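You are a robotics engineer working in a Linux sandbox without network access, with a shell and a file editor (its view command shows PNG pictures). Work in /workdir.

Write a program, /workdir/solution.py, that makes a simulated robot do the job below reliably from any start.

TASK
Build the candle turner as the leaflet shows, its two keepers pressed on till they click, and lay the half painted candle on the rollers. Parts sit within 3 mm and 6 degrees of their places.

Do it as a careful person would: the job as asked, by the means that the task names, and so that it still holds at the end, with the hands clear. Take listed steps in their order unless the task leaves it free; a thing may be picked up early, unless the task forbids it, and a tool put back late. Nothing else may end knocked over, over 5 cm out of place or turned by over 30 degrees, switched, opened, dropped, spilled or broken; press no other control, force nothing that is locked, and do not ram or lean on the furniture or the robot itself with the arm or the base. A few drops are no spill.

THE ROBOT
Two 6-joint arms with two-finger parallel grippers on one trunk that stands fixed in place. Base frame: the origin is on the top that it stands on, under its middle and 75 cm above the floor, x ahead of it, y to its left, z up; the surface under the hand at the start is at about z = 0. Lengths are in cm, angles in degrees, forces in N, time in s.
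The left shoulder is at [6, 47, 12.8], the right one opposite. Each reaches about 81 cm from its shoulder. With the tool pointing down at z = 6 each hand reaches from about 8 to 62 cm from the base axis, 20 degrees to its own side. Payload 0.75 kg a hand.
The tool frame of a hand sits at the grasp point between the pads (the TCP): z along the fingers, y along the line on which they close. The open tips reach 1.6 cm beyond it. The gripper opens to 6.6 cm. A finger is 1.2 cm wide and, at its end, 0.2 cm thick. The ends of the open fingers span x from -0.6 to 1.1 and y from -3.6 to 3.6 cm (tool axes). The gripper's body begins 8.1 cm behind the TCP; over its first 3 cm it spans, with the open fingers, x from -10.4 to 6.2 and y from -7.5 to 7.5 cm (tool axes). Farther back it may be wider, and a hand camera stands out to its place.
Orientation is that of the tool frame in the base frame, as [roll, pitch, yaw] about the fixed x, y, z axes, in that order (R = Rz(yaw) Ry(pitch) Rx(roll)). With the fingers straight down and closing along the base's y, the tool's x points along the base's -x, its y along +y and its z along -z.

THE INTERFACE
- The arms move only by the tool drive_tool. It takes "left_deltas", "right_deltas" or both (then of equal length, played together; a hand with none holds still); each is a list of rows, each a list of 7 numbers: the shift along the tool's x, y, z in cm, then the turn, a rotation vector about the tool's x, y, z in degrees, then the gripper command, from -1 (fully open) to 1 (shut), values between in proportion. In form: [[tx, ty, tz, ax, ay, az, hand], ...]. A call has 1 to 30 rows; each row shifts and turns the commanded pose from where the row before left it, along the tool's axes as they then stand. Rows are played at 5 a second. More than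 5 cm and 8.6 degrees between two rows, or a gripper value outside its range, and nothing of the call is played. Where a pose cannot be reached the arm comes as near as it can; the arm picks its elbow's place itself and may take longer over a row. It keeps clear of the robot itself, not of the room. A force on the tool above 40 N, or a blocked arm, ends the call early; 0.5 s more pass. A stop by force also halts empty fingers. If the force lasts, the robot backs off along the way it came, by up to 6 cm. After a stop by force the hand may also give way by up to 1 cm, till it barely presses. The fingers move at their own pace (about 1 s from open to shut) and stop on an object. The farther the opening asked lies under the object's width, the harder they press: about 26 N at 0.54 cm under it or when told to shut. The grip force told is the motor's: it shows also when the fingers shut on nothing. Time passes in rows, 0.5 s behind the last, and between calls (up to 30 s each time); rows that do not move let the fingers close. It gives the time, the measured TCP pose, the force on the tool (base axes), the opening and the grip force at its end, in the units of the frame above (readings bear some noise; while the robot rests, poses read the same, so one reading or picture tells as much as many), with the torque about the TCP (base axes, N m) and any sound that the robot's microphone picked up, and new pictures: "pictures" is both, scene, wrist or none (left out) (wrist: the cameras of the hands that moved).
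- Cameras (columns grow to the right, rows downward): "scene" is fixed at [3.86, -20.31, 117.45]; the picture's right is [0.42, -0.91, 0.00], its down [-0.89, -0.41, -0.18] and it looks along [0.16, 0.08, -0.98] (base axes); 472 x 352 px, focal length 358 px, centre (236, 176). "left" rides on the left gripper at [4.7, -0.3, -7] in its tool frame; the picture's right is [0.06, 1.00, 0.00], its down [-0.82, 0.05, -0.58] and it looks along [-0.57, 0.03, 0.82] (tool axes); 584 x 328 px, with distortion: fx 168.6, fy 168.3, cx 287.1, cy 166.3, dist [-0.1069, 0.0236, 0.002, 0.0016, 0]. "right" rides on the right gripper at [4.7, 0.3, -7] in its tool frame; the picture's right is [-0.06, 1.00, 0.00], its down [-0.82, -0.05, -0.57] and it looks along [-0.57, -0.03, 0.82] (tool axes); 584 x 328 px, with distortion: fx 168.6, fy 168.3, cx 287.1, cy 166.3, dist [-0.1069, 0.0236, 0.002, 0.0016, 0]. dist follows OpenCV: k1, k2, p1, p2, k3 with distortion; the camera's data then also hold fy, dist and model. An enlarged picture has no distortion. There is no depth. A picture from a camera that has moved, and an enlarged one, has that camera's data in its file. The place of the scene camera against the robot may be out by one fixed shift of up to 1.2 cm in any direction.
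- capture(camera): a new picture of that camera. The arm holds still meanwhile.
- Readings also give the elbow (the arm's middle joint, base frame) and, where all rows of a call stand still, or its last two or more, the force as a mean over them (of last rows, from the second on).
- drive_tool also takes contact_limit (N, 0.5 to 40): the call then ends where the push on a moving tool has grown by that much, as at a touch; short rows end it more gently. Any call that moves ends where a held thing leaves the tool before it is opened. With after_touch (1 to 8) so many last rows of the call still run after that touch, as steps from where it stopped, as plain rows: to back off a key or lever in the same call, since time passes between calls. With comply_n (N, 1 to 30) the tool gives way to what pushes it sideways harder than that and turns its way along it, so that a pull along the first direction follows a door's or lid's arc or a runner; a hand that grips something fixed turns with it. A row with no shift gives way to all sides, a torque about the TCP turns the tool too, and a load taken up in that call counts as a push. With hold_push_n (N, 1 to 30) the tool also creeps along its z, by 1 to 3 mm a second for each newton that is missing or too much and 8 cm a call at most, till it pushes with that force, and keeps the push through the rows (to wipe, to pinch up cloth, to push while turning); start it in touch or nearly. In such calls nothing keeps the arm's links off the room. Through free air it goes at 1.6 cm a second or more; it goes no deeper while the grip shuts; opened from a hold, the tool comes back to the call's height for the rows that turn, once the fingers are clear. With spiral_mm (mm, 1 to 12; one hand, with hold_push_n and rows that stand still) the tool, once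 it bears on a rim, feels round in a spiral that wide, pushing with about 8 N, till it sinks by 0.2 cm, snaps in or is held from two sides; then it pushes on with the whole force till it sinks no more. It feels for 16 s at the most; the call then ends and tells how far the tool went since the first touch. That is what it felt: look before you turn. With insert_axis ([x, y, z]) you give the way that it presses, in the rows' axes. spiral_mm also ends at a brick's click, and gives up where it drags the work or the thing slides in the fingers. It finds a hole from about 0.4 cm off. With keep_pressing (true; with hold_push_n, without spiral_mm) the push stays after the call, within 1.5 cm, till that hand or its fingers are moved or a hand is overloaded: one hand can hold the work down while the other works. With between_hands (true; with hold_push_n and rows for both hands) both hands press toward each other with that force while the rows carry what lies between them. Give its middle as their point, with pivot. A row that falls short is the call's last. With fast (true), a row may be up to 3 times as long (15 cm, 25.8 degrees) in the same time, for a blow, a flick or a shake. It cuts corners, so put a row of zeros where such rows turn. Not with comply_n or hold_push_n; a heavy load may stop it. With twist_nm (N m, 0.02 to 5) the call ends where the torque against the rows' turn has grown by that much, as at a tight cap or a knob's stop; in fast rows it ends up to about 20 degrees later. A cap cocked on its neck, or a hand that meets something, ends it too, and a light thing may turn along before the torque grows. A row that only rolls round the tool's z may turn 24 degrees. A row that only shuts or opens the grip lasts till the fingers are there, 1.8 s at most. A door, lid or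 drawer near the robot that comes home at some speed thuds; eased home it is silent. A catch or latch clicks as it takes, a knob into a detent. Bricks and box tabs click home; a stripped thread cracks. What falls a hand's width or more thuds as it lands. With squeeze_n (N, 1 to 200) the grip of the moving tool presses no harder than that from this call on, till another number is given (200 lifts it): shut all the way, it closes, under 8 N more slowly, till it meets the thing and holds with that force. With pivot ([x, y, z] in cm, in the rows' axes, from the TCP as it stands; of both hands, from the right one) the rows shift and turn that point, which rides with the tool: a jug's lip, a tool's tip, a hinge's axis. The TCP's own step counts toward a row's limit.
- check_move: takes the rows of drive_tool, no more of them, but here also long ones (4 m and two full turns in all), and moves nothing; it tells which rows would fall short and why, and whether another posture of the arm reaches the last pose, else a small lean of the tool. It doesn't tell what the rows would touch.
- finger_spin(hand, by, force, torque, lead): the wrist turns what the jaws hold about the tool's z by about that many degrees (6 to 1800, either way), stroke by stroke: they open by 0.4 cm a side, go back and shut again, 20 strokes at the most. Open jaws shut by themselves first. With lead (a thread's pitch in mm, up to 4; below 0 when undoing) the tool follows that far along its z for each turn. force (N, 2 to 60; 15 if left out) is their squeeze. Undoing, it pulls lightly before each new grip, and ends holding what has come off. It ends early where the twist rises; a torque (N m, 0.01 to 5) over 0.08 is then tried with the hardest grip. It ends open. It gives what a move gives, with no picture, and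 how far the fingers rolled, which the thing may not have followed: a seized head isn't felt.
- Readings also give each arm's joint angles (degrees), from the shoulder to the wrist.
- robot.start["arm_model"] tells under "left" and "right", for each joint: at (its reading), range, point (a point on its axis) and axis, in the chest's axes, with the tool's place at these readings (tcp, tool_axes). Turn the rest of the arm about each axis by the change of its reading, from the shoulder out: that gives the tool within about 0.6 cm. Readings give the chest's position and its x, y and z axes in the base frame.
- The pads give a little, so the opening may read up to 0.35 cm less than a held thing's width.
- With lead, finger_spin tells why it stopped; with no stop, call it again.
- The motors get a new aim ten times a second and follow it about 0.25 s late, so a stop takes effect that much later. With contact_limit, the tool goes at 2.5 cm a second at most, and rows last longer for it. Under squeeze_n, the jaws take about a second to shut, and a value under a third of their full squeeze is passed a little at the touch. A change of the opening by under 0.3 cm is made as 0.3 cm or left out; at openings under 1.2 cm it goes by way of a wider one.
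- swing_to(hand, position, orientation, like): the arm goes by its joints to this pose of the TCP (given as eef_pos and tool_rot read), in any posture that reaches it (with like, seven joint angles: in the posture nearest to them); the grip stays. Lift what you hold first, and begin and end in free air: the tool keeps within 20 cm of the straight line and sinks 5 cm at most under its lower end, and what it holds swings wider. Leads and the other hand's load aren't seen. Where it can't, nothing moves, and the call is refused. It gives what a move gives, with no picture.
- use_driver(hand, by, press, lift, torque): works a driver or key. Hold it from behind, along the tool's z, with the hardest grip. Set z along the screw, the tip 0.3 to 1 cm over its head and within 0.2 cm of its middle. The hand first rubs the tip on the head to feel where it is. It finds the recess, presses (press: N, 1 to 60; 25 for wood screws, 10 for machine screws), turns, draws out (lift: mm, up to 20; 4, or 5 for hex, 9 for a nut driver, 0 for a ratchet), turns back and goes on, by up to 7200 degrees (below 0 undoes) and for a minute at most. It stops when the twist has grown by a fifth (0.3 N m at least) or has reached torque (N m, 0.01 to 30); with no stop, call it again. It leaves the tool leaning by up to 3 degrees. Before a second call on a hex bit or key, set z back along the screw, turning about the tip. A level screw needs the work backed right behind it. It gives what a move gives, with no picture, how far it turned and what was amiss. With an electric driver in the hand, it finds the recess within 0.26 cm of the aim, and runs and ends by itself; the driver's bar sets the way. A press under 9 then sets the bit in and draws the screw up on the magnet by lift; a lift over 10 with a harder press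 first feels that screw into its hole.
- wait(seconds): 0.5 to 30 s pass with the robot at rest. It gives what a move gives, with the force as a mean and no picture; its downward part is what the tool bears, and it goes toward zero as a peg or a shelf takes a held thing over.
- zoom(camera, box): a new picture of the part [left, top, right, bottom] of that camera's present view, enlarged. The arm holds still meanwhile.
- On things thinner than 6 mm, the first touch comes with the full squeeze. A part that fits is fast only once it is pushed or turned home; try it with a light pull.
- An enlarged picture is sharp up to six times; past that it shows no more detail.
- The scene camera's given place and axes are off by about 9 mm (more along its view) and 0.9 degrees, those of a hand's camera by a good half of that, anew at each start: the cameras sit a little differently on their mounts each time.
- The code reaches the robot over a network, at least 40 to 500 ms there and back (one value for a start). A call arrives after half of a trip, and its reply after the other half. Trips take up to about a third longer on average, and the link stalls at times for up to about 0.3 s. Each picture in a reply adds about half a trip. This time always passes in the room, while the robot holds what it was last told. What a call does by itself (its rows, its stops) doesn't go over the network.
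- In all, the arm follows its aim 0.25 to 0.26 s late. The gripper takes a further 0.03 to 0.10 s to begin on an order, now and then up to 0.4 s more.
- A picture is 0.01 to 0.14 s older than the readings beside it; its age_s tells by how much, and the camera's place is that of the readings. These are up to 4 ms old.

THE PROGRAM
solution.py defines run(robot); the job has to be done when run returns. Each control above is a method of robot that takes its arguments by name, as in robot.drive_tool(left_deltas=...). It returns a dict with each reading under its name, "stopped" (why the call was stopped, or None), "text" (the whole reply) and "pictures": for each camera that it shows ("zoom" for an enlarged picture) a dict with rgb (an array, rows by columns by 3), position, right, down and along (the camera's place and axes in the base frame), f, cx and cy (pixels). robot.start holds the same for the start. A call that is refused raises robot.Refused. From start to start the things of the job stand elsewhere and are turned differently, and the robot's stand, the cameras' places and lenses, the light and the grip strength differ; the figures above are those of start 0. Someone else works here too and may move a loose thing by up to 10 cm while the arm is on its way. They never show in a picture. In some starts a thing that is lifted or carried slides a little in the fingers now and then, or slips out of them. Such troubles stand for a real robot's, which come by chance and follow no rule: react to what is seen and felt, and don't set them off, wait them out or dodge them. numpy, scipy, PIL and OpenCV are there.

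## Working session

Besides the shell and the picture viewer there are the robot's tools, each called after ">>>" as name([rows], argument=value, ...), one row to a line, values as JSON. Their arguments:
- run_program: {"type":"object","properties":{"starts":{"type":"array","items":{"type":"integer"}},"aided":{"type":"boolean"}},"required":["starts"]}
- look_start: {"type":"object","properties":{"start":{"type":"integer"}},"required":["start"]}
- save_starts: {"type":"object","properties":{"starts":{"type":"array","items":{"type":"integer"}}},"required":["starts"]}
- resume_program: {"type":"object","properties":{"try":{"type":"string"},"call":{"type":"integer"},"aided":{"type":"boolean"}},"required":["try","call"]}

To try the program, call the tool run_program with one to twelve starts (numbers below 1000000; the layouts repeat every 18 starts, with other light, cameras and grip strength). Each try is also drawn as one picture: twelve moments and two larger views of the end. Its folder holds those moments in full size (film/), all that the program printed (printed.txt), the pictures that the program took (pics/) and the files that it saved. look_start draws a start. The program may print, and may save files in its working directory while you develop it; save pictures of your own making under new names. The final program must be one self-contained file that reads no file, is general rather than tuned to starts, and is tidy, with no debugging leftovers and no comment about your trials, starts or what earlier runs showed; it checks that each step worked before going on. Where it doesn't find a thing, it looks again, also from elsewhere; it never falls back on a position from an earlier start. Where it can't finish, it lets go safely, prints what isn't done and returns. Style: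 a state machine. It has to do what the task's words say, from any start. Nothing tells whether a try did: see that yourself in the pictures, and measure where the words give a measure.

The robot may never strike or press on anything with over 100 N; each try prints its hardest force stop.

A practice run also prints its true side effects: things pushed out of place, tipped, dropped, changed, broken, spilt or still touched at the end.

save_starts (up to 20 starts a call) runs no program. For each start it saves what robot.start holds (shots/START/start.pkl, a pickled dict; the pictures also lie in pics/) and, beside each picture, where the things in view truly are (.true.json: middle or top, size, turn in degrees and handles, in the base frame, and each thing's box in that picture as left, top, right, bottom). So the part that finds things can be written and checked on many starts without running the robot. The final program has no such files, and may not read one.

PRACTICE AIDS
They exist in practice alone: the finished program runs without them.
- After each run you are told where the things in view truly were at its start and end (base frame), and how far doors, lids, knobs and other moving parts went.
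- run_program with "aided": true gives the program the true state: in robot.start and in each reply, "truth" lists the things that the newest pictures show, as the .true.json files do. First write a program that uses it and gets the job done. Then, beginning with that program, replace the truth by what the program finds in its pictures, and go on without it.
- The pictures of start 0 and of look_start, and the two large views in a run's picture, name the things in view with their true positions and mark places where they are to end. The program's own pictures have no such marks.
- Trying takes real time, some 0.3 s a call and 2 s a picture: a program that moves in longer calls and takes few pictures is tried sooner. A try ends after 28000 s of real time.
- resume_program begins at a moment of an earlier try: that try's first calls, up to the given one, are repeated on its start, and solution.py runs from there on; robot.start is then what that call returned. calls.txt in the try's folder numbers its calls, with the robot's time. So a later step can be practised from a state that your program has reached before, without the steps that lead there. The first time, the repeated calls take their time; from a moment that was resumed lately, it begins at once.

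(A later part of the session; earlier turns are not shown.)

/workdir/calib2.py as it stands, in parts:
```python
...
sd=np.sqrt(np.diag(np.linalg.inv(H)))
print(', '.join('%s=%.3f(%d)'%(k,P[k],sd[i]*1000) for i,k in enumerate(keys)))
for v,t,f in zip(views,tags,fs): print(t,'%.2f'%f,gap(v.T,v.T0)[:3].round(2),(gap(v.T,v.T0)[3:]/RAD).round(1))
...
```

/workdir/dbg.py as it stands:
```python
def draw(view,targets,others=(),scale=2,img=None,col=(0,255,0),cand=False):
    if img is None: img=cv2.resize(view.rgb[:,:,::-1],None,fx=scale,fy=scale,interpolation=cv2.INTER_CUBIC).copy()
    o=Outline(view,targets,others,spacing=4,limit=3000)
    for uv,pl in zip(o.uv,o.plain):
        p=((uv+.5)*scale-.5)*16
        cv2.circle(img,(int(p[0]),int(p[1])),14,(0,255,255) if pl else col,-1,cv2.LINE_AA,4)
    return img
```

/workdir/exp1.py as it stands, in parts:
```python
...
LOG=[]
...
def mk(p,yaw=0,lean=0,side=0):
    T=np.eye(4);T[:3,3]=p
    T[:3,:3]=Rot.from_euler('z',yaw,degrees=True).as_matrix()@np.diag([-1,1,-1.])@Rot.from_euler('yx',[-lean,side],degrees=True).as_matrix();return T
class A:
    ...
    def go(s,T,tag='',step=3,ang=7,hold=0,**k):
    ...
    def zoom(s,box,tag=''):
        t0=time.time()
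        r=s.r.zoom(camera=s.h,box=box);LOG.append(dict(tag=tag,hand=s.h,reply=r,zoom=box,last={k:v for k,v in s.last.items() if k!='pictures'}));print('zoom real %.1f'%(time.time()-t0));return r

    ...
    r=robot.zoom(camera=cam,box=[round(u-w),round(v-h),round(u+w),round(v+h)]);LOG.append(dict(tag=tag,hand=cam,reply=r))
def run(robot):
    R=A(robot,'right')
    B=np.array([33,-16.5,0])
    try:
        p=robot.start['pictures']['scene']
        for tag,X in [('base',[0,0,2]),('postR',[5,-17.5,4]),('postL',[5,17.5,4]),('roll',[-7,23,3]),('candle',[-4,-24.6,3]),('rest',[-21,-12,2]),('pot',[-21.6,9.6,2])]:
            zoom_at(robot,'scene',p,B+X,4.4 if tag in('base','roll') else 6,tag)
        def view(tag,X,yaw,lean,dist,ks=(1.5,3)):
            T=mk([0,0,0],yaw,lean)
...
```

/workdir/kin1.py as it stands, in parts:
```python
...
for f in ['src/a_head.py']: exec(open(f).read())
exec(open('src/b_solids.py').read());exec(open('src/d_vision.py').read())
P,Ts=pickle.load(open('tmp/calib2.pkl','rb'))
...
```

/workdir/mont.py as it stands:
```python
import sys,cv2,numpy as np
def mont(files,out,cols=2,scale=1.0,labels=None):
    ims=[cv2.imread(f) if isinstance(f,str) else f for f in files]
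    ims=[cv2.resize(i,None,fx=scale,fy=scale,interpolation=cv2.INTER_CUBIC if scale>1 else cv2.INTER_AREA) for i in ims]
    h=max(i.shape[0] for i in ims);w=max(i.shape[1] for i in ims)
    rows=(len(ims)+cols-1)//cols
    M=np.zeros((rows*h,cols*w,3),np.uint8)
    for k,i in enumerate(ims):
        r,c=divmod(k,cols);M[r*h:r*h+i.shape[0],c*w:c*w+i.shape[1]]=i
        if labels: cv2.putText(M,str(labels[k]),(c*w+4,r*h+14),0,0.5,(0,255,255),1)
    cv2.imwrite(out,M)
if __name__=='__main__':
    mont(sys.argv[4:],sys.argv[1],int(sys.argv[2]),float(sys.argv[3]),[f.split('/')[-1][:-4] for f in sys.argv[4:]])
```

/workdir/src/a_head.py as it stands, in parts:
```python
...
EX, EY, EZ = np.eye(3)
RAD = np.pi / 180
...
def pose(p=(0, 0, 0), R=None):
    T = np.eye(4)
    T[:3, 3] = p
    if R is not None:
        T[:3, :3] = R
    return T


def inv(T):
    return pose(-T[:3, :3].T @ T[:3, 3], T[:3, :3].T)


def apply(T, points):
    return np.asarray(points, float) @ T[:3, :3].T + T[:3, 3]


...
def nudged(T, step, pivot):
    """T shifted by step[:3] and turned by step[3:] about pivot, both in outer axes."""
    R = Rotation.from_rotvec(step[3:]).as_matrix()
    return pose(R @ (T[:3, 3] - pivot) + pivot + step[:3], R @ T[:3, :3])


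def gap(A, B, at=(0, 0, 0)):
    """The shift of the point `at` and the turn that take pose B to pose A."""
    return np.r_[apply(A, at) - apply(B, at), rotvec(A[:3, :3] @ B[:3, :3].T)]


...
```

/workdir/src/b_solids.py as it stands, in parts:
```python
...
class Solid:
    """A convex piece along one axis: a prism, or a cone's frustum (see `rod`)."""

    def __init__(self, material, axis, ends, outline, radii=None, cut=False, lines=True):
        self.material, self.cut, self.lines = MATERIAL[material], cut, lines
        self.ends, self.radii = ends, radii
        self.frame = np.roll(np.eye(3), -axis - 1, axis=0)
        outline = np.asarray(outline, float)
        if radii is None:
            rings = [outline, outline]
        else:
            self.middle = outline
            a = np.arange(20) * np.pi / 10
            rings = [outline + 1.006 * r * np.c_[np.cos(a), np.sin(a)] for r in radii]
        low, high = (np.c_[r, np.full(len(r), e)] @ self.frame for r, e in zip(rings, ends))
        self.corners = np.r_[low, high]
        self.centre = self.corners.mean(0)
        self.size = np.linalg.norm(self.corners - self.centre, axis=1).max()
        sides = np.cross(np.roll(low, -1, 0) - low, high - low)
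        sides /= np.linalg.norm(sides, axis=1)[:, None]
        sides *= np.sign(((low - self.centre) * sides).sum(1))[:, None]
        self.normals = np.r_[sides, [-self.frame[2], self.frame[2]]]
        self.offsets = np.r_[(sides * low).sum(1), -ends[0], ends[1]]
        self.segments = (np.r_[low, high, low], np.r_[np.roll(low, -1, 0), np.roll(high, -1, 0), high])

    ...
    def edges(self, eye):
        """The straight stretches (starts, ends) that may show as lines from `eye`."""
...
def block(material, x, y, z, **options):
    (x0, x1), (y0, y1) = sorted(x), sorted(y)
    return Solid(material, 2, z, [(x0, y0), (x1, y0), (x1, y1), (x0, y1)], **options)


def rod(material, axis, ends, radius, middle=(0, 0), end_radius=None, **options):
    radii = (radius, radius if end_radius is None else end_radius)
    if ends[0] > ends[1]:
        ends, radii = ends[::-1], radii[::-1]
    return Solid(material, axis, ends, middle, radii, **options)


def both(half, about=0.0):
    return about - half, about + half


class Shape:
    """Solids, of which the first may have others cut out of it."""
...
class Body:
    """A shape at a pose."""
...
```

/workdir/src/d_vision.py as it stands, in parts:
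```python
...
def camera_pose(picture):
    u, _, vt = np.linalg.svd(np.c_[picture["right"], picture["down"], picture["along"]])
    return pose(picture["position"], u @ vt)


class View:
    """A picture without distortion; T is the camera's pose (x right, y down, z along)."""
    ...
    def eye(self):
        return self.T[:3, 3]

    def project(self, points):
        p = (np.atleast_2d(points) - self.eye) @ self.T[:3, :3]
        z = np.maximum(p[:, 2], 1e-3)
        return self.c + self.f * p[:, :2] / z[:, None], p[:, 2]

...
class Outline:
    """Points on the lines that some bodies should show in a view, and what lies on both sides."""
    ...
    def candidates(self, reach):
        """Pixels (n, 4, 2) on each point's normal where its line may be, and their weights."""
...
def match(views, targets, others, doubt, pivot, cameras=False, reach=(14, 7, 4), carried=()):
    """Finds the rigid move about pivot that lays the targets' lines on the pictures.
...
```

```bash
cd /workdir
cat > src/e_kin.py <<'E'
# ----------------------------------------------------------------------------- kinematics


def rot_y(a):
    c, s = np.cos(a), np.sin(a)
    return np.array([[c, 0, s], [0, 1, 0], [-s, 0, c]])


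def rot_z(a):
    c, s = np.cos(a), np.sin(a)
    return np.array([[c, -s, 0], [s, c, 0], [0, 0, 1]])


class Linkage:
    """One arm's six joints (radians): waist, shoulder, elbow, forearm roll, wrist, tool roll."""

    def __init__(self, model, chest):
        points = np.array(model["point"], float) + chest
        self.shoulder = points[1]
        self.upper = np.linalg.norm(points[3] - points[1])
        self.fore = np.linalg.norm(points[5] - points[3])
        self.hand = np.linalg.norm(np.array(model["tcp"]) + chest - points[5])
        rise = points[3] - points[1]
        ahead = np.cross(model["axis"][1], EZ)
        self.crank = np.arctan2(rise @ ahead, rise[2]) - model["at"][1] * RAD
        self.range = np.delete(np.array(model["range"], float), 2, 0) * RAD

    def chain(self, q):
        """The tool's pose, and each joint's axis and a point on it."""
        waist = rot_z(q[0])
        elbow = self.shoulder + waist @ rot_y(q[1] + self.crank)[:, 2] * self.upper
        fore = waist @ rot_y(q[1] + q[2]) @ rot_z(q[3])
        wrist = elbow + fore[:, 2] * self.fore
        R = fore @ rot_y(q[4]) @ rot_z(q[5])
        axes = np.array([EZ, waist[:, 1], waist[:, 1], fore[:, 2], fore[:, 1], R[:, 2]])
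        points = np.array([self.shoulder, self.shoulder, elbow, wrist, wrist, wrist])
        return pose(wrist + R[:, 2] * self.hand, R), axes, points

    def tool(self, q):
        return self.chain(q)[0]

    def joints(self, T):
        """The joints for a pose, with the elbow up and the wrist bent down."""
        d = T[:3, 3] - T[:3, 2] * self.hand - self.shoulder
        far = np.linalg.norm(d)
        a, b = self.upper, self.fore
        bend = np.arccos(np.clip((far ** 2 - a * a - b * b) / (2 * a * b), -1, 1))
        lean = np.arctan2(np.hypot(d[0], d[1]), d[2]) - np.arctan2(b * np.sin(bend), a + b * np.cos(bend))
        waist = np.arctan2(d[1], d[0])
        W = (rot_z(waist) @ rot_y(lean + bend)).T @ T[:3, :3]
        return np.array([waist, lean - self.crank, bend + self.crank, np.arctan2(W[1, 2], W[0, 2]),
                         np.arccos(np.clip(W[2, 2], -1, 1)), np.arctan2(W[2, 1], -W[2, 0])])

    def margin(self, T):
        """Degrees by which a pose stays clear of the joints' ends and of stretched postures."""
        q = self.joints(T)
        return min(np.minimum(q - self.range[:, 0], self.range[:, 1] - q).min(), q[2] - self.crank - 20 * RAD,
                   q[4] - 10 * RAD, 115 * RAD - abs(q[3])) / RAD


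E
cat > kin2.py <<'E'
import pickle
for f in ['src/a_head.py','src/e_kin.py']: exec(open(f).read())
np.set_printoptions(suppress=True,linewidth=200)
st=pickle.load(open('shots/0/start.pkl','rb'))
def rd(r,h='right'): return pose(r[h+'_eef_pos'],Rotation.from_euler('xyz',r[h+'_tool_rot'],degrees=True).as_matrix())
for h in('left','right'):
    K=Linkage(st['arm_model'][h],np.array(st['chest position']));print(K.upper,K.fore,K.hand,K.crank/RAD,(K.joints(rd(st,h))/RAD).round(2),st[h+'_joint angles'])
qp=K.joints(rd(st));mp=qp
for e in pickle.load(open(f'runs/004_start0/log.pkl','rb')):
    if 'cmd' in e:
        qc=K.joints(e['cmd']);qm=K.joints(rd(e['reply']))
        print('%-22s'%e['tag'][:22],'dcmd',((qc-qp)/RAD).round(1),'dm',((qm-mp)/RAD).round(1),'lag',((qc-qm)/RAD).round(2));qp=qc;mp=qm
E
python3 kin2.py
```

```text
30.58613247862501 30.001924938243548 19.971847686180666 11.220136587925774 [-0.09 -3.81 99.14  0.1  85.46 -0.2 ] [0.1, -3.8, 0.0, 99.2, -0.1, 85.4, 0.1]
30.587078971356522 29.997069856904357 19.971847686180663 11.238630332835665 [ -4.78 -14.04  88.53  -0.16 106.2   -4.73] [-4.8, -14.1, 0.0, 88.6, -0.2, 106.2, -4.8]
over                   dcmd [ 55.4  20.9  -1.8   0.2 -19.8  55.4] dm [ 55.6  21.7  -2.   -0.3 -19.3  55.3] lag [-0.13 -0.79  0.28  0.47 -0.52  0.04]
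small x                dcmd [-0.1  0.1 -0.2  0.   0.  -0.1] dm [ 0.   0.1 -0.4 -0.  -0.1  0. ] lag [-0.26 -0.81  0.48  0.49 -0.43 -0.09]
small x                dcmd [-0.1  0.1 -0.2  0.   0.  -0.1] dm [-0.   0.  -0.1  0.   0.   0.1] lag [-0.36 -0.73  0.39  0.49 -0.42 -0.29]
small x                dcmd [-0.1  0.1 -0.2  0.   0.  -0.1] dm [-0.  0. -0. -0.  0. -0.] lag [-0.43 -0.63  0.25  0.49 -0.39 -0.36]
small x                dcmd [-0.1  0.1 -0.2  0.   0.  -0.1] dm [-0.1 -0.1  0.1 -0.  -0.  -0. ] lag [-0.39 -0.44  0.01  0.49 -0.33 -0.42]
small x                dcmd [-0.1  0.1 -0.2  0.   0.  -0.1] dm [-0.1  0.1 -0.2 -0.   0.1 -0.1] lag [-0.38 -0.42  0.04  0.5  -0.38 -0.41]
small x                dcmd [-0.1  0.1 -0.2  0.   0.  -0.1] dm [-0.1 -0.   0.  -0.  -0.  -0.1] lag [-0.37 -0.28 -0.14  0.5  -0.33 -0.4 ]
small -x               dcmd [ 0.1 -0.1  0.2  0.  -0.   0.1] dm [ 0.  -0.   0.  -0.1 -0.1  0. ] lag [-0.3  -0.39 -0.    0.57 -0.3  -0.33]
small -x               dcmd [ 0.1 -0.1  0.2  0.  -0.   0.1] dm [ 0.  0. -0.  0.  0.  0.] lag [-0.19 -0.53  0.18  0.57 -0.35 -0.23]
small -x               dcmd [ 0.1 -0.1  0.2  0.  -0.   0.1] dm [ 0.2  0.  -0.   0.  -0.   0.1] lag [-0.25 -0.69  0.36  0.57 -0.36 -0.19]
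small -x               dcmd [ 0.1 -0.1  0.2  0.  -0.   0.1] dm [ 0.   0.   0.1  0.1 -0.   0. ] lag [-0.17 -0.82  0.45  0.5  -0.39 -0.1 ]
small -x               dcmd [ 0.1 -0.1  0.2  0.  -0.   0.1] dm [ 0.1 -0.1  0.4 -0.  -0.1  0.1] lag [-0.16 -0.87  0.21  0.54 -0.32 -0.09]
small -x               dcmd [ 0.1 -0.1  0.2  0.  -0.   0.1] dm [-0. -0.  0. -0. -0. -0.] lag [-0.04 -0.98  0.35  0.54 -0.35  0.03]
small y                dcmd [ 0.1  0.1 -0.2  0.   0.   0.1] dm [ 0.  -0.   0.   0.  -0.   0.1] lag [ 0.02 -0.82  0.15  0.54 -0.3  -0.01]
small y                dcmd [ 0.1  0.1 -0.2  0.   0.   0.1] dm [ 0.2  0.  -0.   0.   0.   0.2] lag [-0.04 -0.68 -0.03  0.54 -0.28 -0.07]
small y                dcmd [ 0.1  0.2 -0.2  0.   0.   0.1] dm [ 0.2  0.  -0.1  0.   0.   0.2] lag [-0.14 -0.57 -0.15  0.54 -0.26 -0.17]
small y                dcmd [ 0.1  0.2 -0.2  0.   0.   0.1] dm [ 0.2 -0.  -0.   0.   0.   0.2] lag [-0.25 -0.39 -0.35  0.53 -0.24 -0.29]
small y                dcmd [ 0.1  0.2 -0.2  0.   0.   0.1] dm [ 0.   0.1 -0.4 -0.   0.1  0. ] lag [-0.21 -0.32 -0.12  0.56 -0.27 -0.24]
small z                dcmd [ 0.   0.   0.2  0.  -0.2  0. ] dm [ 0.  0. -0.  0.  0.  0.] lag [-0.21 -0.32  0.1   0.56 -0.48 -0.25]
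small z                dcmd [ 0.   0.   0.2  0.  -0.2  0. ] dm [ 0.  -0.   0.1 -0.  -0.2  0. ] lag [-0.22 -0.27  0.22  0.58 -0.51 -0.25]
small z                dcmd [ 0.   0.   0.2  0.  -0.2  0. ] dm [ 0.   0.  -0.  -0.  -0.1  0. ] lag [-0.23 -0.3   0.43  0.59 -0.56 -0.27]
small z                dcmd [ 0.   0.   0.2  0.  -0.2  0. ] dm [-0.  -0.   0.1  0.  -0.3 -0. ] lag [-0.21 -0.24  0.51  0.55 -0.47 -0.25]
small z                dcmd [ 0.   0.   0.2  0.  -0.2  0. ] dm [ 0.   0.1 -0.  -0.1  0.   0. ] lag [-0.24 -0.28  0.7   0.61 -0.7  -0.29]
grip                   dcmd [0. 0. 0. 0. 0. 0.] dm [ 0.   0.   0.3  0.1 -0.2  0. ] lag [-0.26 -0.28  0.43  0.53 -0.49 -0.3 ]
grip                   dcmd [0. 0. 0. 0. 0. 0.] dm [-0.  -0.   0.1 -0.1 -0.1 -0. ] lag [-0.23 -0.27  0.36  0.61 -0.37 -0.27]
grip                   dcmd [0. 0. 0. 0. 0. 0.] dm [ 0.  -0.   0.1  0.  -0.1  0. ] lag [-0.26 -0.24  0.26  0.61 -0.3  -0.31]
view [0, 0, 12] 0 0    dcmd [ -2.6   4.4   8.6   0.  -13.   -2.6] dm [ -2.6   4.3   8.4  -0.  -12.9  -2.3] lag [-0.32 -0.13  0.43  0.66 -0.41 -0.62]
view [0, -6, 12] 0 0   dcmd [-6.3 -7.6 10.3  0.  -2.7 -6.3] dm [-6.  -6.4 10.1  0.  -2.8 -6. ] lag [-0.54 -1.34  0.6   0.65 -0.37 -0.86]
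view [0, 6, 12] 0 0    dcmd [ 11.3  16.2 -23.2   0.    7.   11.3] dm [ 10.8  15.2 -22.5  -0.    6.7  10.5] lag [-0.09 -0.3  -0.15  0.65 -0.08 -0.04]
view [0, 0, 12] 45 0   dcmd [ -5.   -8.6  12.9   0.   -4.2 -50. ] dm [ -4.9  -7.4  12.4   0.   -4.1 -49.5] lag [-0.23 -1.54  0.33  0.63 -0.24 -0.61]
view [0, 0, 12] 90 0   dcmd [  0.   0.   0.   0.   0. -45.] dm [ -0.1  -0.4   0.3  -0.   -0.2 -45.1] lag [-0.16 -1.17 -0.    0.66 -0.01 -0.47]
view [0, 0, 12] 90 25  dcmd [ -9.2  -9.   16.   24.6 -20.8 -22.2] dm [ -9.   -9.2  15.8  23.7 -20.6 -21.7] lag [-0.39 -1.05  0.22  1.56 -0.17 -0.96]
view [0, 0, 12] 0 25   dcmd [ 19.4   1.5  -1.9 -50.6   3.5 135.3] dm [ 19.    0.3  -1.2 -49.4   3.5 134.2] lag [ 0.02  0.06 -0.46  0.35 -0.19  0.13]
view [0, 0, 12] -45 0  dcmd [-10.2   7.6 -14.2  26.   17.3  21.9] dm [ -9.6   7.5 -13.9  25.2  16.9  22.5] lag [-0.57  0.12 -0.69  1.13  0.2  -0.51]
view [0, 0, 12] -90 0  dcmd [ 0.  0.  0.  0.  0. 45.] dm [-0.3  0.1 -0.2  0.5  0.1 44.6] lag [-0.24  0.01 -0.49  0.64  0.09 -0.13]
view [2, -17.5, 12] 0  dcmd [ -24.3  -15.9   20.4    0.    -4.5 -114.3] dm [ -24.1  -15.1   19.4    0.1   -4.1 -113.6] lag [-0.47 -0.81  0.54  0.55 -0.29 -0.87]
view [5, -17.5, 12] 90 dcmd [ -2.    4.9  -5.8   0.    0.9 -92. ] dm [ -2.    3.8  -4.8   0.1   0.4 -92.2] lag [-0.51  0.27 -0.54  0.44  0.21 -0.67]
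view [5, -19.5, 11] 90 dcmd [-25.4   0.7  11.3  44.1  -1.8 -46.8] dm [-25.4   0.4  10.7  43.8  -2.1 -46.9] lag [-0.48  0.55  0.11  0.66  0.51 -0.58]
view [-4, -24, 10] 90  dcmd [ 19.1 -18.6  11.9 -44.1  -3.6  40.5] dm [ 18.2 -17.5  11.9 -43.3  -3.7  39.5] lag [ 0.42 -0.6   0.11 -0.08  0.61  0.46]
view [-4, -24, 10] 0 0 dcmd [ 0.  0.  0.  0.  0. 90.] dm [ 0.4 -0.3  0.1 -0.5  0.5 90.5] lag [ 0.02 -0.32  0.01  0.4   0.11 -0.06]
view [-7, 10, 14] 90 3 dcmd [ 41.   21.8 -26.8  22.7 -18.5 -61.8] dm [ 41.5  21.8 -26.5  21.7 -18.6 -60.7] lag [-0.48 -0.31 -0.34  1.34  0.17 -1.1 ]
view [-7, 20, 12] 90 3 dcmd [  7.   16.7 -20.2  -4.8   1.   10.3] dm [  6.7  16.3 -19.3  -4.4   0.8   9.5] lag [-0.24  0.09 -1.18  0.88  0.3  -0.32]
```

```bash
cd /workdir; python3 - <<'E'
s=open('exp1.py').read()
s=s[:s.index('def run(')]
s+='''
def swing(R,T):
    r=R.r.swing_to(hand=R.h,position=[float(v) for v in T[:3,3]],orientation=[float(v) for v in Rot.from_matrix(T[:3,:3]).as_euler('xyz',degrees=True)])
    R.cmd=T.copy();R.last=r;P=pose(r,R.h);LOG.append(dict(tag='swing',hand=R.h,cmd=T.copy(),reply=r))
    print('swing t',r['time_s'],'err',(P[:3,3]-T[:3,3]).round(2),Rot.from_matrix(P[:3,:3]@T[:3,:3].T).as_rotvec(degrees=True).round(1));return r
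def run(robot):
    R=A(robot,'right');L=A(robot,'left')
    try:
        print(swing(R,mk([33,-12,14],0,0))['text'][-400:])
        swing(R,mk([33,-12,14],0,0))
        swing(L,mk([33,5,16],-90,40))
        for yaw,g in [(0,-1),(90,-1),(90,-.5),(90,0),(90,.5),(90,1),(45,-1),(-90,0)]:
            R.g=g
            R.go(mk([33,-12,14],yaw,0),'fing %s %s'%(yaw,g),hold=5)
            R.zoom([141,50,433,214],'own')
            r=L.go(L.cmd,'left',pictures='wrist') if 0 else None
            L.zoom([141,70,433,234],'other')
        R.g=-1
        R.go(mk([33,-12,14],0,0),'back',hold=3)
        swing(L,mk([33,25,25],0,0))
        rng=np.random.default_rng(0)
        for i in range(14):
            d=rng.uniform(-.15,.15,3)*[1,1,0]
            R.go(mk(np.array([34.5,-25,13])+d+[-.5,-.5,0]),'up')
            R.go(mk(np.array([34.5,-25,11])+d),'down %s'%d.round(2),step=0.5)
        print(robot.check_move(right_deltas=[[0,0,-100,0,0,0,-1]])['text'])
        print(robot.check_move(right_deltas=[[0,0,-1,0,0,0,-1]]))
    finally:
        pickle.dump(LOG,open('log.pkl','wb'))
'''
open('exp2.py','w').write(s)
E
cp exp2.py solution.py
```

```text
(no output)
```

>>> run_program(starts=[0])

```text
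start 0: the program ran to its end; ended at 81 s after 59 calls; force stops 0; side effects: none; picture: runs/006_start0/film.png
truly, at the start (base frame, cm): end post middle [38.0, 1.0, 4.4], turned -90.0 degrees; end post middle [38.0, -34.0, 4.4], turned -90.0 degrees; plain roller middle [29.0, 7.5, 3.0], turned -180.0 degrees; drive roller middle [23.0, 7.1, 3.0], turned 2.0 degrees; hand rest middle [12.1, -28.9, 1.5], turned -79.0 degrees; half painted candle middle [29.0, -41.1, 2.8], turned 0.0 degrees; lacquer pot middle [11.4, -6.9, 1.8], turned -60.0 degrees; axle keeper middle [32.5, 8.0, 1.7], turned -8.0 degrees; axle keeper middle [46.0, -47.0, 1.7], turned -15.0 degrees; tea towel middle [37.2, 45.0, 0.3], its own corners [[48.6, 61.7, 0.1], [48.1, 61.5, 0.3], [48.2, 60.9, 0.4], [48.2, 60.4, 0.6]], 26% lying open; turner base middle [33.0, -16.5, 2.6], turned -90.0 degrees
truly, at the end (base frame, cm): end post middle [38.0, 1.0, 4.4], turned -90.0 degrees; end post middle [38.0, -34.0, 4.4], turned -90.0 degrees; plain roller middle [29.0, 7.5, 3.0], turned -180.0 degrees; drive roller middle [23.0, 7.1, 3.0], turned 2.0 degrees; hand rest middle [12.1, -28.9, 1.5], turned -79.0 degrees; half painted candle middle [29.0, -41.1, 2.8], turned 0.0 degrees; lacquer pot middle [11.4, -6.9, 1.8], turned -60.0 degrees; axle keeper middle [32.5, 8.0, 1.7], turned -8.0 degrees; axle keeper middle [46.0, -47.0, 1.7], turned -15.0 degrees; turner base middle [33.0, -16.5, 2.6], turned -90.0 degrees; turner kit board middle [33.5, -16.5, 1.5], turned -90.0 degrees; turner leaflet middle [62.0, -16.5, 13.3], turned -90.0 degrees; tea towel middle [37.2, 45.0, 0.3], its own corners [[48.6, 61.7, 0.1], [48.1, 61.5, 0.3], [48.2, 60.9, 0.4], [48.2,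 60.4, 0.6]], 26% lying open
1.4 -0.1] F [-0.3, 0.8, -4.2] None real 1.0
down [0.03 0.07 0.  ] t 49.9 err [-0.06 -0.02 -0.15] [-0.2  0.2 -0.1] F [0.6, 0.6, 4.5] None real 1.0
up t 50.8 err [-0.41 -0.12 -1.23] [-1.   1.3 -0.1] F [1.8, 1.4, -4.2] None real 0.8
down [ 0.13  0.09 -0.  ] t 52.6 err [-0.19 -0.1  -0.1 ] [-0.3  0.4 -0.1] F [-1.0, -0.7, 3.4] None real 1.3
up t 53.6 err [-0.28  0.03 -1.26] [-1.1  1.5 -0.1] F [-0.3, 1.4, -4.5] None real 1.2
down [ 0.11 -0.14  0.  ] t 55.3 err [-0.11 -0.03 -0.04] [-0.2  0.2 -0.1] F [1.3, -0.4, 4.7] None real 1.3
up t 56.3 err [-0.11 -0.31 -1.09] [-0.8  1.1 -0.1] F [3.6, 3.2, -2.9] None real 0.7
down [-0.1   0.11  0.  ] t 58.0 err [-0.07  0.01 -0.23] [-0.1  0.2 -0.1] F [1.5, 0.0, 3.9] None real 1.3
up t 59.0 err [-0.28 -0.08 -1.3 ] [-1.1  1.4 -0.1] F [0.7, 0.7, -5.0] None real 1.2
down [-0.06 -0.02 -0.  ] t 60.7 err [-0.08 -0.07 -0.06] [-0.2  0.2 -0.1] F [1.4, 0.5, 3.7] None real 1.5
up t 61.7 err [-0.27 -0.21 -1.19] [-1.1  1.4 -0.1] F [-0.3, -0.2, -5.6] None real 0.8
down [-0.11  0.05  0.  ] t 63.4 err [-0.04 -0.12 -0.18] [-0.2  0.2 -0.1] F [0.9, -0.8, 4.4] None real 1.2
up t 64.4 err [-0.36 -0.05 -1.25] [-1.1  1.4 -0.1] F [-0.3, 1.1, -5.8] None real 1.2
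down [ 0.03 -0.03  0.  ] t 66.2 err [-0.11  0.   -0.17] [-0.1  0.2 -0.1] F [2.2, 0.8, 4.2] None real 1.3
up t 67.1 err [-0.44 -0.11 -1.41] [-1.1  1.5 -0.1] F [0.0, 0.4, -6.0] None real 0.6
down [0.14 0.06 0.  ] t 68.9 err [-0.16 -0.02 -0.18] [-0.2  0.3 -0.1] F [-0.1, 0.4, 4.1] None real 1.0
up t 69.8 err [-0.37 -0.08 -1.13] [-1.   1.3 -0.1] F [1.6, 2.7, -4.0] None real 1.1
down [ 0.06 -0.03 -0.  ] t 71.6 err [-0.11 -0.1  -0.14] [-0.1  0.2 -0.1] F [1.2, -0.2, 3.9] None real 1.0
up t 72.5 err [-0.4  -0.3  -1.13] [-1.   1.3 -0.1] F [0.8, 0.5, -4.2] None real 0.6
down [ 0.07  0.01 -0.  ] t 74.3 err [-0.12 -0.23 -0.12] [-0.2  0.3 -0.1] F [0.9, -0.6, 2.5] None real 1.1
up t 75.2 err [-0.38 -0.29 -1.19] [-1.   1.3 -0.1] F [0.8, 1.0, -5.2] None real 1.0
down [-0.    0.12  0.  ] t 77.0 err [-0.1  -0.16 -0.17] [-0.1  0.2 -0.1] F [1.5, -0.1, 3.6] None real 1.1
up t 78.0 err [-0.27 -0.2  -1.34] [-1.1  1.4 -0.1] F [0.4, 0.4, -5.0] None real 0.6
down [-0.04  0.02 -0.  ] t 79.8 err [-0.08 -0.06 -0.14] [-0.2  0.3 -0.1] F [1.1, 0.0, 2.4] None real 1.1
right hand would fall short: row 1 (row 1: joint 5 at its end (1 is at the shoulder); short by 72.1 cm and 0.0 degrees; no clear posture reaches the last pose from here)
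{'stopped': None, 'text': 'every row is in reach', 'every row is in reach': '', 'pictures': {}}
```

```bash
cd /workdir; d=$(ls -d runs/* | tail -1); head -32 $d/printed.txt | grep -v '^zoom'; f=($(ls $d/pics/*zoom.png)); echo ${#f[@]}; python3 mont.py tmp/a.png 2 1.5 ${f[0]} ${f[1]} ${f[3]} ${f[9]} ${f[11]} ${f[13]}
```

```text
swing t 2.0 err [-0.32 -0.36 -0.66] [-1.1  0.8  0.3]
]
right_eef_pos: [32.68, -12.36, 13.34]
right_tool_rot: [-178.9, -0.8, -179.7]
right_contact_force: [-6.6, -7.3, -0.2]
right_ft_torque: [-0.23, 0.11, 0.0]
right_gripper_width: 6.6
right_finger_force: 0.0
right_joint angles: [52.4, 17.8, 0.0, 84.1, 0.0, 79.4, 52.1]
right_elbow: [15.08, -35.19, 39.49]
chest position: [-0.0, -0.0, 12.79]
chest axes: [[1.0, 0.0, 0.0], [0.0, 1.0, 0.0], [0.0, 0.0, 1.0]]
swing t 2.9 err [-0.31 -0.35 -0.65] [-1.1  0.8  0.3]
swing t 4.8 err [-0.34  0.34 -0.84] [ 1.3  0.7 -0.3]
fing 0 -1 t 6.8 err [-0.25 -0.32 -0.62] [-1.   0.7  0.3] F [-4.7, -5.1, -0.5] None real 1.5
fing 90 -1 t 11.9 err [-0.11 -0.18 -0.68] [-1.   0.5 -0.2] F [-3.0, -4.4, -1.2] None real 2.8
fing 90 -0.5 t 14.8 err [-0.11 -0.17 -0.68] [-1.   0.5 -0.2] F [-0.8, 0.4, 1.3] None real 1.9
fing 90 0 t 17.7 err [-0.11 -0.18 -0.69] [-1.   0.5 -0.2] F [-0.9, -0.2, 1.2] None real 1.6
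fing 90 0.5 t 20.6 err [-0.11 -0.18 -0.7 ] [-1.   0.5 -0.2] F [0.0, -0.5, 0.6] None real 1.8
fing 90 1 t 23.5 err [-0.11 -0.18 -0.71] [-1.   0.5 -0.2] F [-0.3, 0.1, 0.9] None real 1.9
16
```

View /workdir/tmp/a.png

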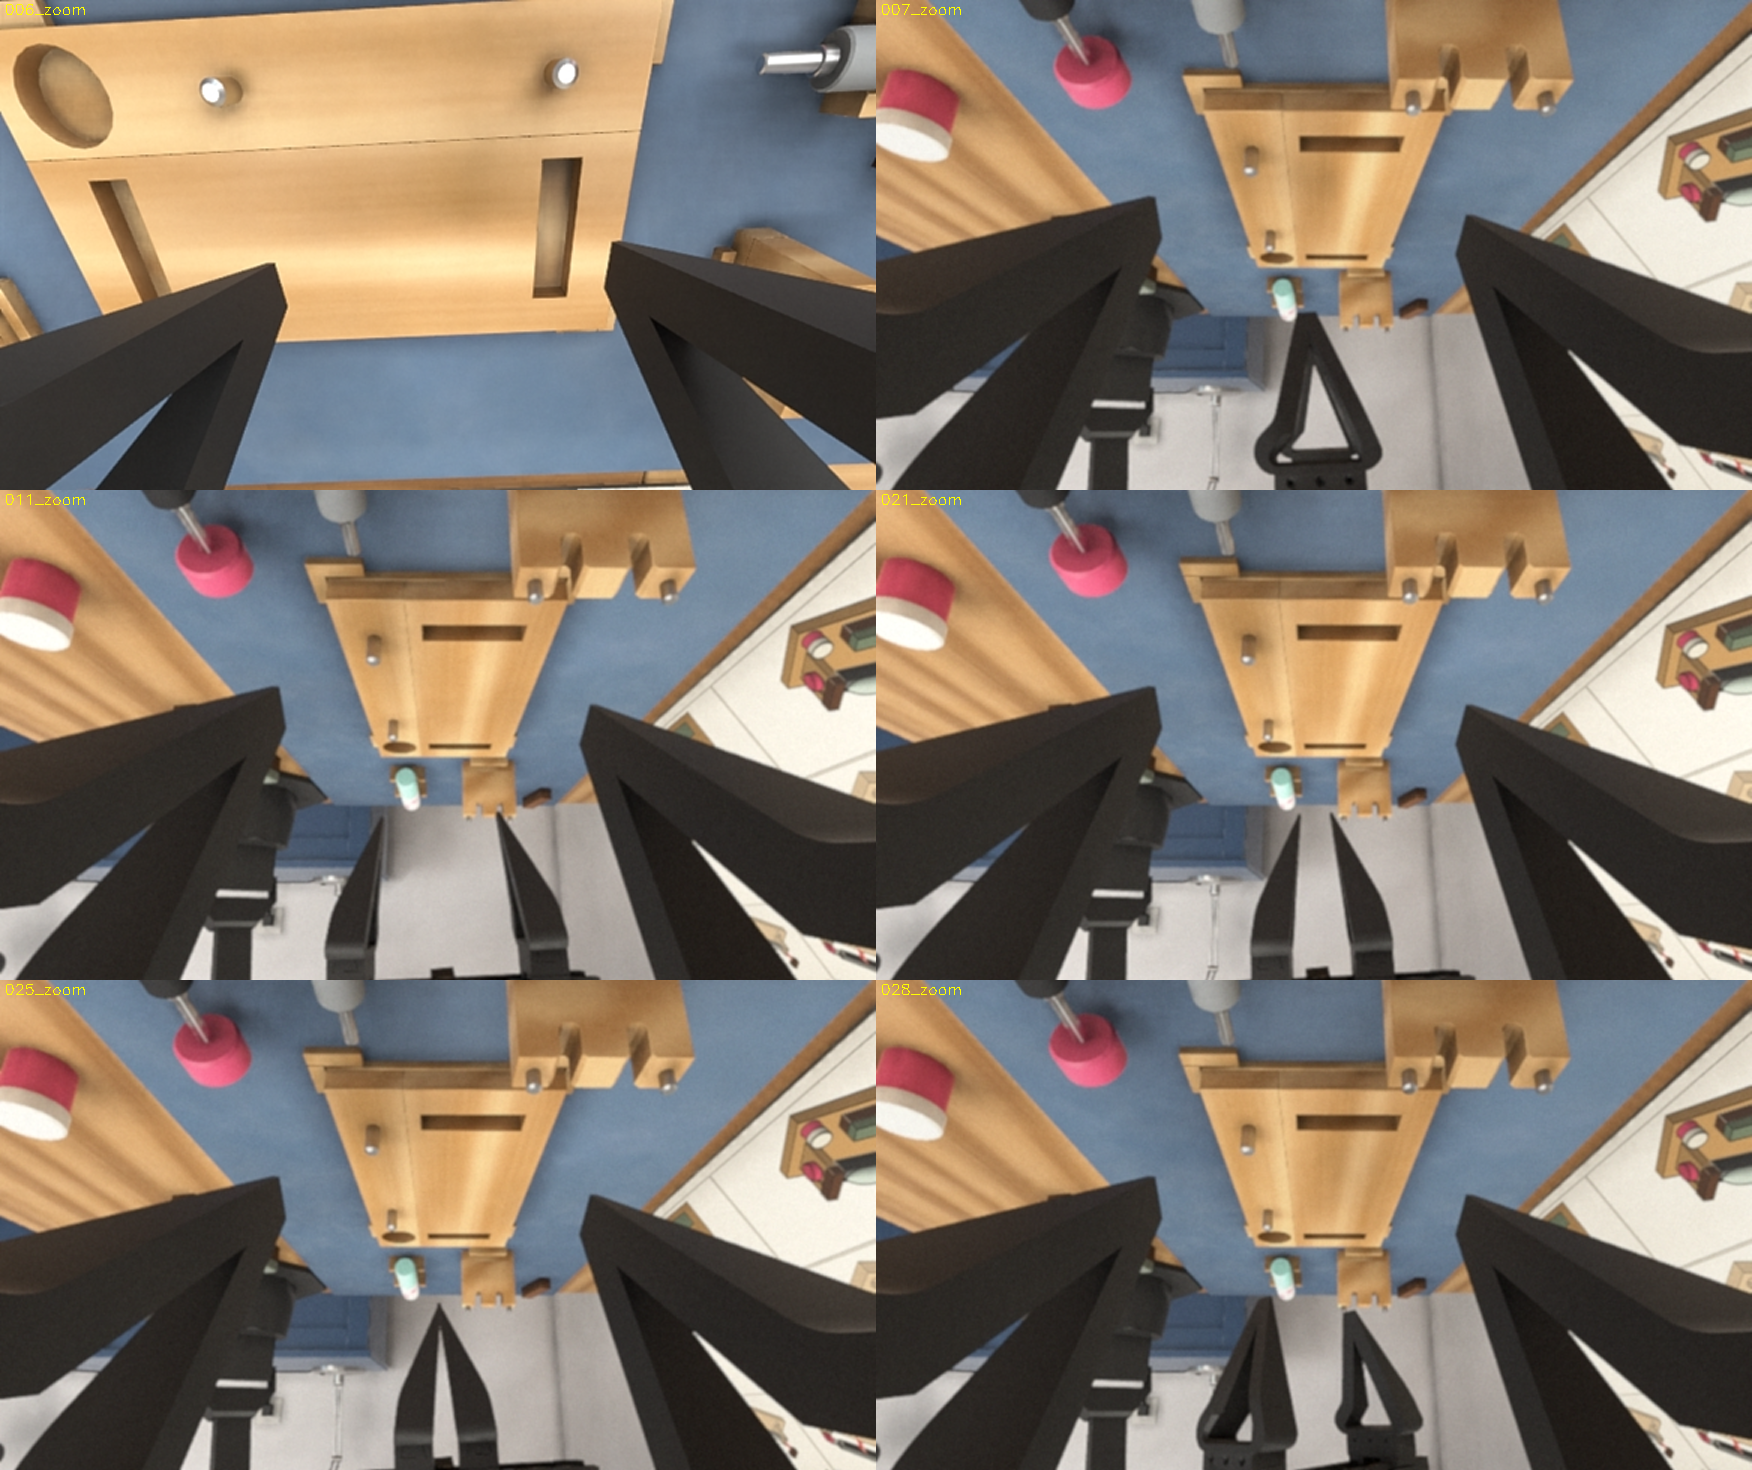

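```bash
cd /workdir; python3 - <<'E'
s=open('src/b_solids.py').read()
s=s.replace('''    """A convex piece along one axis: a prism, or a cone's frustum (see `rod`)."""''','''    """A convex piece along one axis: one outline or two for its ends, or a middle and two radii."""''')
s=s.replace("            rings = [outline, outline]\n","            rings = outline if outline.ndim == 3 else [outline, outline]\n")
open('src/b_solids.py','w').write(s)
E
cat > src/c_models.py <<'E'
# ----------------------------------------------------------------------------- the kit

# The kit's frame lies on the table under the middle of the turner's base: x away from the
# robot, y to its left. Posts and keepers are long in their x, the other parts in their y.
BOARD_TOP, BASE_TOP, SOCKET_FLOOR = 0.9, 2.7, 1.5
BOARD_X, BOARD_Y = both(17, 0.5), both(38)
SIDES = (-1, 1)


def pin(x, y, foot, top, radius):
    return [rod("steel", 2, (foot, top - radius / 3), radius, (x, y)),
            rod("steel", 2, (top - radius / 3, top), radius, (x, y), radius * 0.68)]


def kit_shape():
    solids = [block("wood", both(6), both(11.2), (BOARD_TOP, BASE_TOP)),
              rod("wood", 2, (SOCKET_FLOOR, BASE_TOP), 1.55, (-4, -8.8), cut=True),
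              block("mat", both(16.93, 0.5), both(37.93), (BOARD_TOP - 0.01, BOARD_TOP)),
              block("table", BOARD_X, BOARD_Y, (0, BOARD_TOP - 0.01), lines=False),
              block("table", (-45, 38), (-41, 90), (-1, 0), lines=False)]
    for s in SIDES:
        solids += [block("wood", both(2.83, 1.5), both(0.73, 8.5 * s), (SOCKET_FLOOR, BASE_TOP), cut=True),
                   block("wood", (-11.8, -2.2), both(0.4, 24 + 5 * s), (BOARD_TOP, 2.9)),
                   block("wood", (-6, -2), both(0.4, -22.75 + 3.25 * s), (BOARD_TOP, 2.6)),
                   *pin(-4, 2.5 + 5.5 * s, BASE_TOP, 4.3, 0.4)]
        for t in SIDES:
            solids += [block("wood", (4.1 * s, 6.9 * s), (11.3 * t, 12.1 * t), (BOARD_TOP, 1.4)),
                       block("wood", (6.1 * s, 6.9 * s), (9.3 * t, 11.3 * t), (BOARD_TOP, 1.4)),
                       block("wood", (3, 7), (17.5 * s + 0.8 * t, 17.5 * s + 1.4 * t), (BOARD_TOP, 1.7))]
    return Shape(*solids)


def post_shape():
    solids = [block("wood", both(2.8), both(0.7), (0, 6.1))]
    for s in SIDES:
        notch = [(4.75, -0.15), (4.97, -0.325), (6.1, -0.325), (6.1, 0.325), (4.97, 0.325), (4.75, 0.15)]
        mouth = [(5.85, -0.325), (6.1, -0.46), (6.1, 0.46), (5.85, 0.325)]
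        solids += [Solid("wood", 1, both(0.7), np.array(o) + [0, 1.1 * s], cut=True) for o in (notch, mouth)]
        solids += pin(2.2 * s, 0, 6.1, 6.9, 0.25)
    return Shape(*solids)


def roller_shape(material, knob):
    solids = [rod(material, 1, both(7.2), 0.9), rod("steel", 1, both(7.6), 0.42),
              rod("steel", 1, (-9.9 if knob else -9.4, 9.4), 0.27)]
    return Shape(*solids, *[rod("pink", 1, (-11.2, -9.9), 1.4)] * knob)


KIT = kit_shape()
POST = post_shape()
PLAIN_ROLLER = roller_shape("grey", False)
DRIVE_ROLLER = roller_shape("rubber", True)
KEEPER = Shape(block("walnut", both(2.9), both(0.8), (0, 1.6)))
REST = Shape(block("walnut", both(1.1), both(7), (0, 1.8)), block("felt", both(1.1), both(7), (1.8, 3)))
POT = Shape(rod("pink", 2, (0, 2.7), 1.5), rod("lid", 2, (2.7, 3.6), 1.6))
CANDLE = Shape(rod("mint", 1, (1.9, 7.1), 1.1), rod("wax", 1, (-3.5, 1.9), 1.1),
               rod("wax", 1, (-3.5, -4.7), 1.1, end_radius=0.92), rod("wax", 1, (-4.7, -6.2), 0.92, end_radius=0.16),
               rod("wax", 1, (-6.2, -7.1), 0.12))


E
cat > calib3.py <<'E'
import pickle,time,json
for f in ['src/a_head.py','src/b_solids.py','src/c_models.py','src/d_vision.py','dbg.py']: exec(open(f).read())
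from mont import mont
B=np.array([33,-16.5,0])
W=[Body(KIT,pose(B)),Body(POST,pose(B+[5,-17.5,.9])),Body(POST,pose(B+[5,17.5,.9]))]
def rd(r,h='right'): return pose(r[h+'_eef_pos'],Rotation.from_euler('xyz',r[h+'_tool_rot'],degrees=True).as_matrix())
st=pickle.load(open('shots/0/start.pkl','rb'));M0=inv(rd(st))@camera_pose(st['pictures']['right'])
P=dict(x0=-.3,x1=.55,y0=0,th=.2,X0=-1.8,X1=2.2,Y0=.45,Y1=2.3,m0=0,m1=0,m2=0,m3=0,m4=0,m5=0,sc=1)
def fingers(P,w):
    g=type('G',(),P);h=w/2*g.sc
    return Shape(*[Solid('finger',2,(-3.4,1.6),[[(g.X0,s*(h+g.Y0)),(g.X1,s*(h+g.Y0)),(g.X1,s*(h+g.Y1)),(g.X0,s*(h+g.Y1))],[(g.x0,s*(h+g.y0)),(g.x1,s*(h+g.y0)),(g.x1,s*(h+g.y0+g.th)),(g.x0,s*(h+g.y0+g.th))]]) for s in(-1,1)])
def world(P,v):
    M=nudged(M0,np.array([P['m%d'%i]*(1 if i<3 else RAD) for i in range(6)]),M0[:3,3]);return [Body(fingers(P,v.w),v.C@inv(M))]
views=[];L=pickle.load(open('runs/006_start0/log.pkl','rb'));TL=None
for e in L:
    if 'cmd' in e and e['hand']=='right': w=e['reply']['right_gripper_width']
    if 'zoom' in e['reply'].get('pictures',{}):
        v=View(e['reply']['pictures']['zoom']);v.w=w
        if e['hand']=='right': v.T=nudged(v.T,np.array([.4,-.3,0,1.7*RAD,1.8*RAD,0]),v.eye)
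        f=match([v],W,[],[.5,.5,.5]+[3*RAD]*3,v.eye+v.T[:3,2]*8,True,reach=(40,14,7,4,4));v.T=inv(f.move)@v.T
        if e['hand']=='right':C=v.T
        v.C=C;views.append(v);print(e['hand'],w,f.found,v.eye.round(2))
keys=list(P);P0=dict(P)
def pts(W,v,src):
    out=np.zeros((len(src),3));key=src[:,0]*1000+src[:,1]
    for k in np.unique(key):
        m=key==k;b=W[int(k//1000)];a,e=b.shape.solids[int(k%1000)].edges(apply(inv(b.T),v.eye))
        i=src[m,2].astype(int);out[m]=apply(b.T,a[i]+(e[i]-a[i])*src[m,3:4])
    return out
for it,r in enumerate([40,30,24,18,14,10,8,6,5,4,4]):
    N=len(keys);H=np.diag([1/(.02 if k=='sc' else .5)**2 for k in keys]);g=H@np.array([P0[k]-P[k] for k in keys]);fs=[]
    for v in views:
        Wf=world(P,v);o=Outline(v,Wf,[],spacing=3);pix,wt=o.candidates(r)
        miss=((pix-o.uv[:,None])*o.across[:,None]).sum(-1);wt=wt/(1+(miss/(.4*r))**2)**2
        k=np.arange(len(o));b=wt.argmax(1);miss=miss[k,b];wt=np.minimum(2*wt[k,b],1)*~o.plain*(apply(inv(Wf[0].T),o.points)[:,2]>-2.5)
        fs.append(((wt>.05)&(abs(miss)<1)).sum()/(wt>0).sum())
        u0=v.project(o.points)[0]
        J=np.array([((v.project(pts(world({**P,k:P[k]+.01},v),v,o.source))[0]-u0)*o.across).sum(1)/.01 for k in keys]).T
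        H+=J.T@(J*wt[:,None]);g+=J.T@(wt*miss)
    d=np.linalg.solve(H,g)
    for i,k in enumerate(keys):P[k]+=d[i]
print(np.round(fs,2));sd=np.sqrt(np.diag(np.linalg.inv(H)))
print(', '.join('%s=%.3f(%d)'%(k,P[k],sd[i]*1000) for i,k in enumerate(keys)))
mont([draw(views[i],world(P,views[i]),scale=1.5) for i in (0,1,8,9)],'tmp/a.png',2)
res=[]
for s in range(18):
  st=pickle.load(open(f'shots/{s}/start.pkl','rb'))
  for h in('left','right'):
    v=View(st['pictures'][h]);T=rd(st,h);v.T=inv(T)@v.T;M=v.T
    f=match([v],[Body(fingers(P,st[h+'_gripper_width']),np.eye(4))],[],[.5]*3+[.6*RAD]*3,v.eye,True,reach=(24,14,7,4,3))
    res.append([*gap(inv(f.move)@M,M)*([1]*3+[1/RAD]*3),f.found])
res=np.array(res);print(res[:8].round(2));print(res[0::2].mean(0).round(2),res[1::2].mean(0).round(2),res.std(0).round(2))
E
time python3 calib3.py
```

```text
right 6.6 0.5982009414702529 [ 28.61 -12.36  20.41]
left 6.6 0.6706828770135944 [32.6  13.5  17.77]
right 6.6 0.6075705383357709 [ 32.89 -16.78  20.16]
left 6.6 0.6704392267120878 [32.65 13.45 17.77]
right 4.99 0.5443006415027114 [ 32.9  -16.78  20.15]
left 4.99 0.6765111425424288 [32.66 13.45 17.76]
right 3.29 0.43986481560318635 [ 32.92 -16.78  20.14]
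left 3.29 0.6718717811517794 [32.67 13.44 17.75]
right 1.7 0.40248415113891045 [ 32.92 -16.78  20.13]
left 1.7 0.6767808550369617 [32.69 13.42 17.74]
right 0.0 0.39900815831581327 [ 32.92 -16.8   20.11]
left 0.0 0.6816310112957445 [32.69 13.42 17.74]
right 6.6 0.5946686008350124 [ 29.91 -15.39  20.28]
left 6.6 0.6827342658537815 [32.7  13.42 17.74]
right 3.29 0.5812591862465676 [33.3  -8.05 20.13]
left 3.29 0.6735108792738209 [32.71 13.42 17.7 ]
[1.   0.93 0.99 1.   0.99 0.96 0.99 0.92 0.96 0.98 0.33 0.73 0.99 0.96
 0.99 0.94]
x0=-0.011(225), x1=1.021(224), y0=-0.012(3), th=0.074(12), X0=-1.905(224), X1=1.973(223), Y0=0.514(8), Y1=2.315(14), m0=-0.321(225), m1=-0.006(7), m2=0.214(30), m3=0.264(40), m4=0.073(383), m5=0.491(25), sc=1.010(1)
[[ 0.41  0.15 -0.08  0.44 -0.15 -0.6   0.6 ]
 [-0.3  -0.04  0.18  0.03 -0.04  0.29  0.69]
 [ 0.54 -0.16  0.05  0.39 -0.84 -0.43  0.58]
 [ 0.05  0.04  0.41  0.2   0.05  0.1   0.73]
 [ 0.7   0.15  0.29 -1.17  0.07  1.86  0.61]
 [ 0.59  0.1  -0.03 -0.08  0.4   0.29  0.72]
 [ 0.05  0.38 -0.   -0.26  0.14  0.16  0.71]
 [-0.01 -0.21 -0.2  -0.08 -0.04  0.79  0.61]]
[ 0.25  0.07 -0.04 -0.01 -0.04 -0.02  0.64] [ 0.11  0.03 -0.02  0.01  0.11  0.21  0.65] [0.38 0.31 0.25 0.34 0.29 0.63 0.06]
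real	0m7.287s
user	0m6.779s
sys	0m0.497s
```

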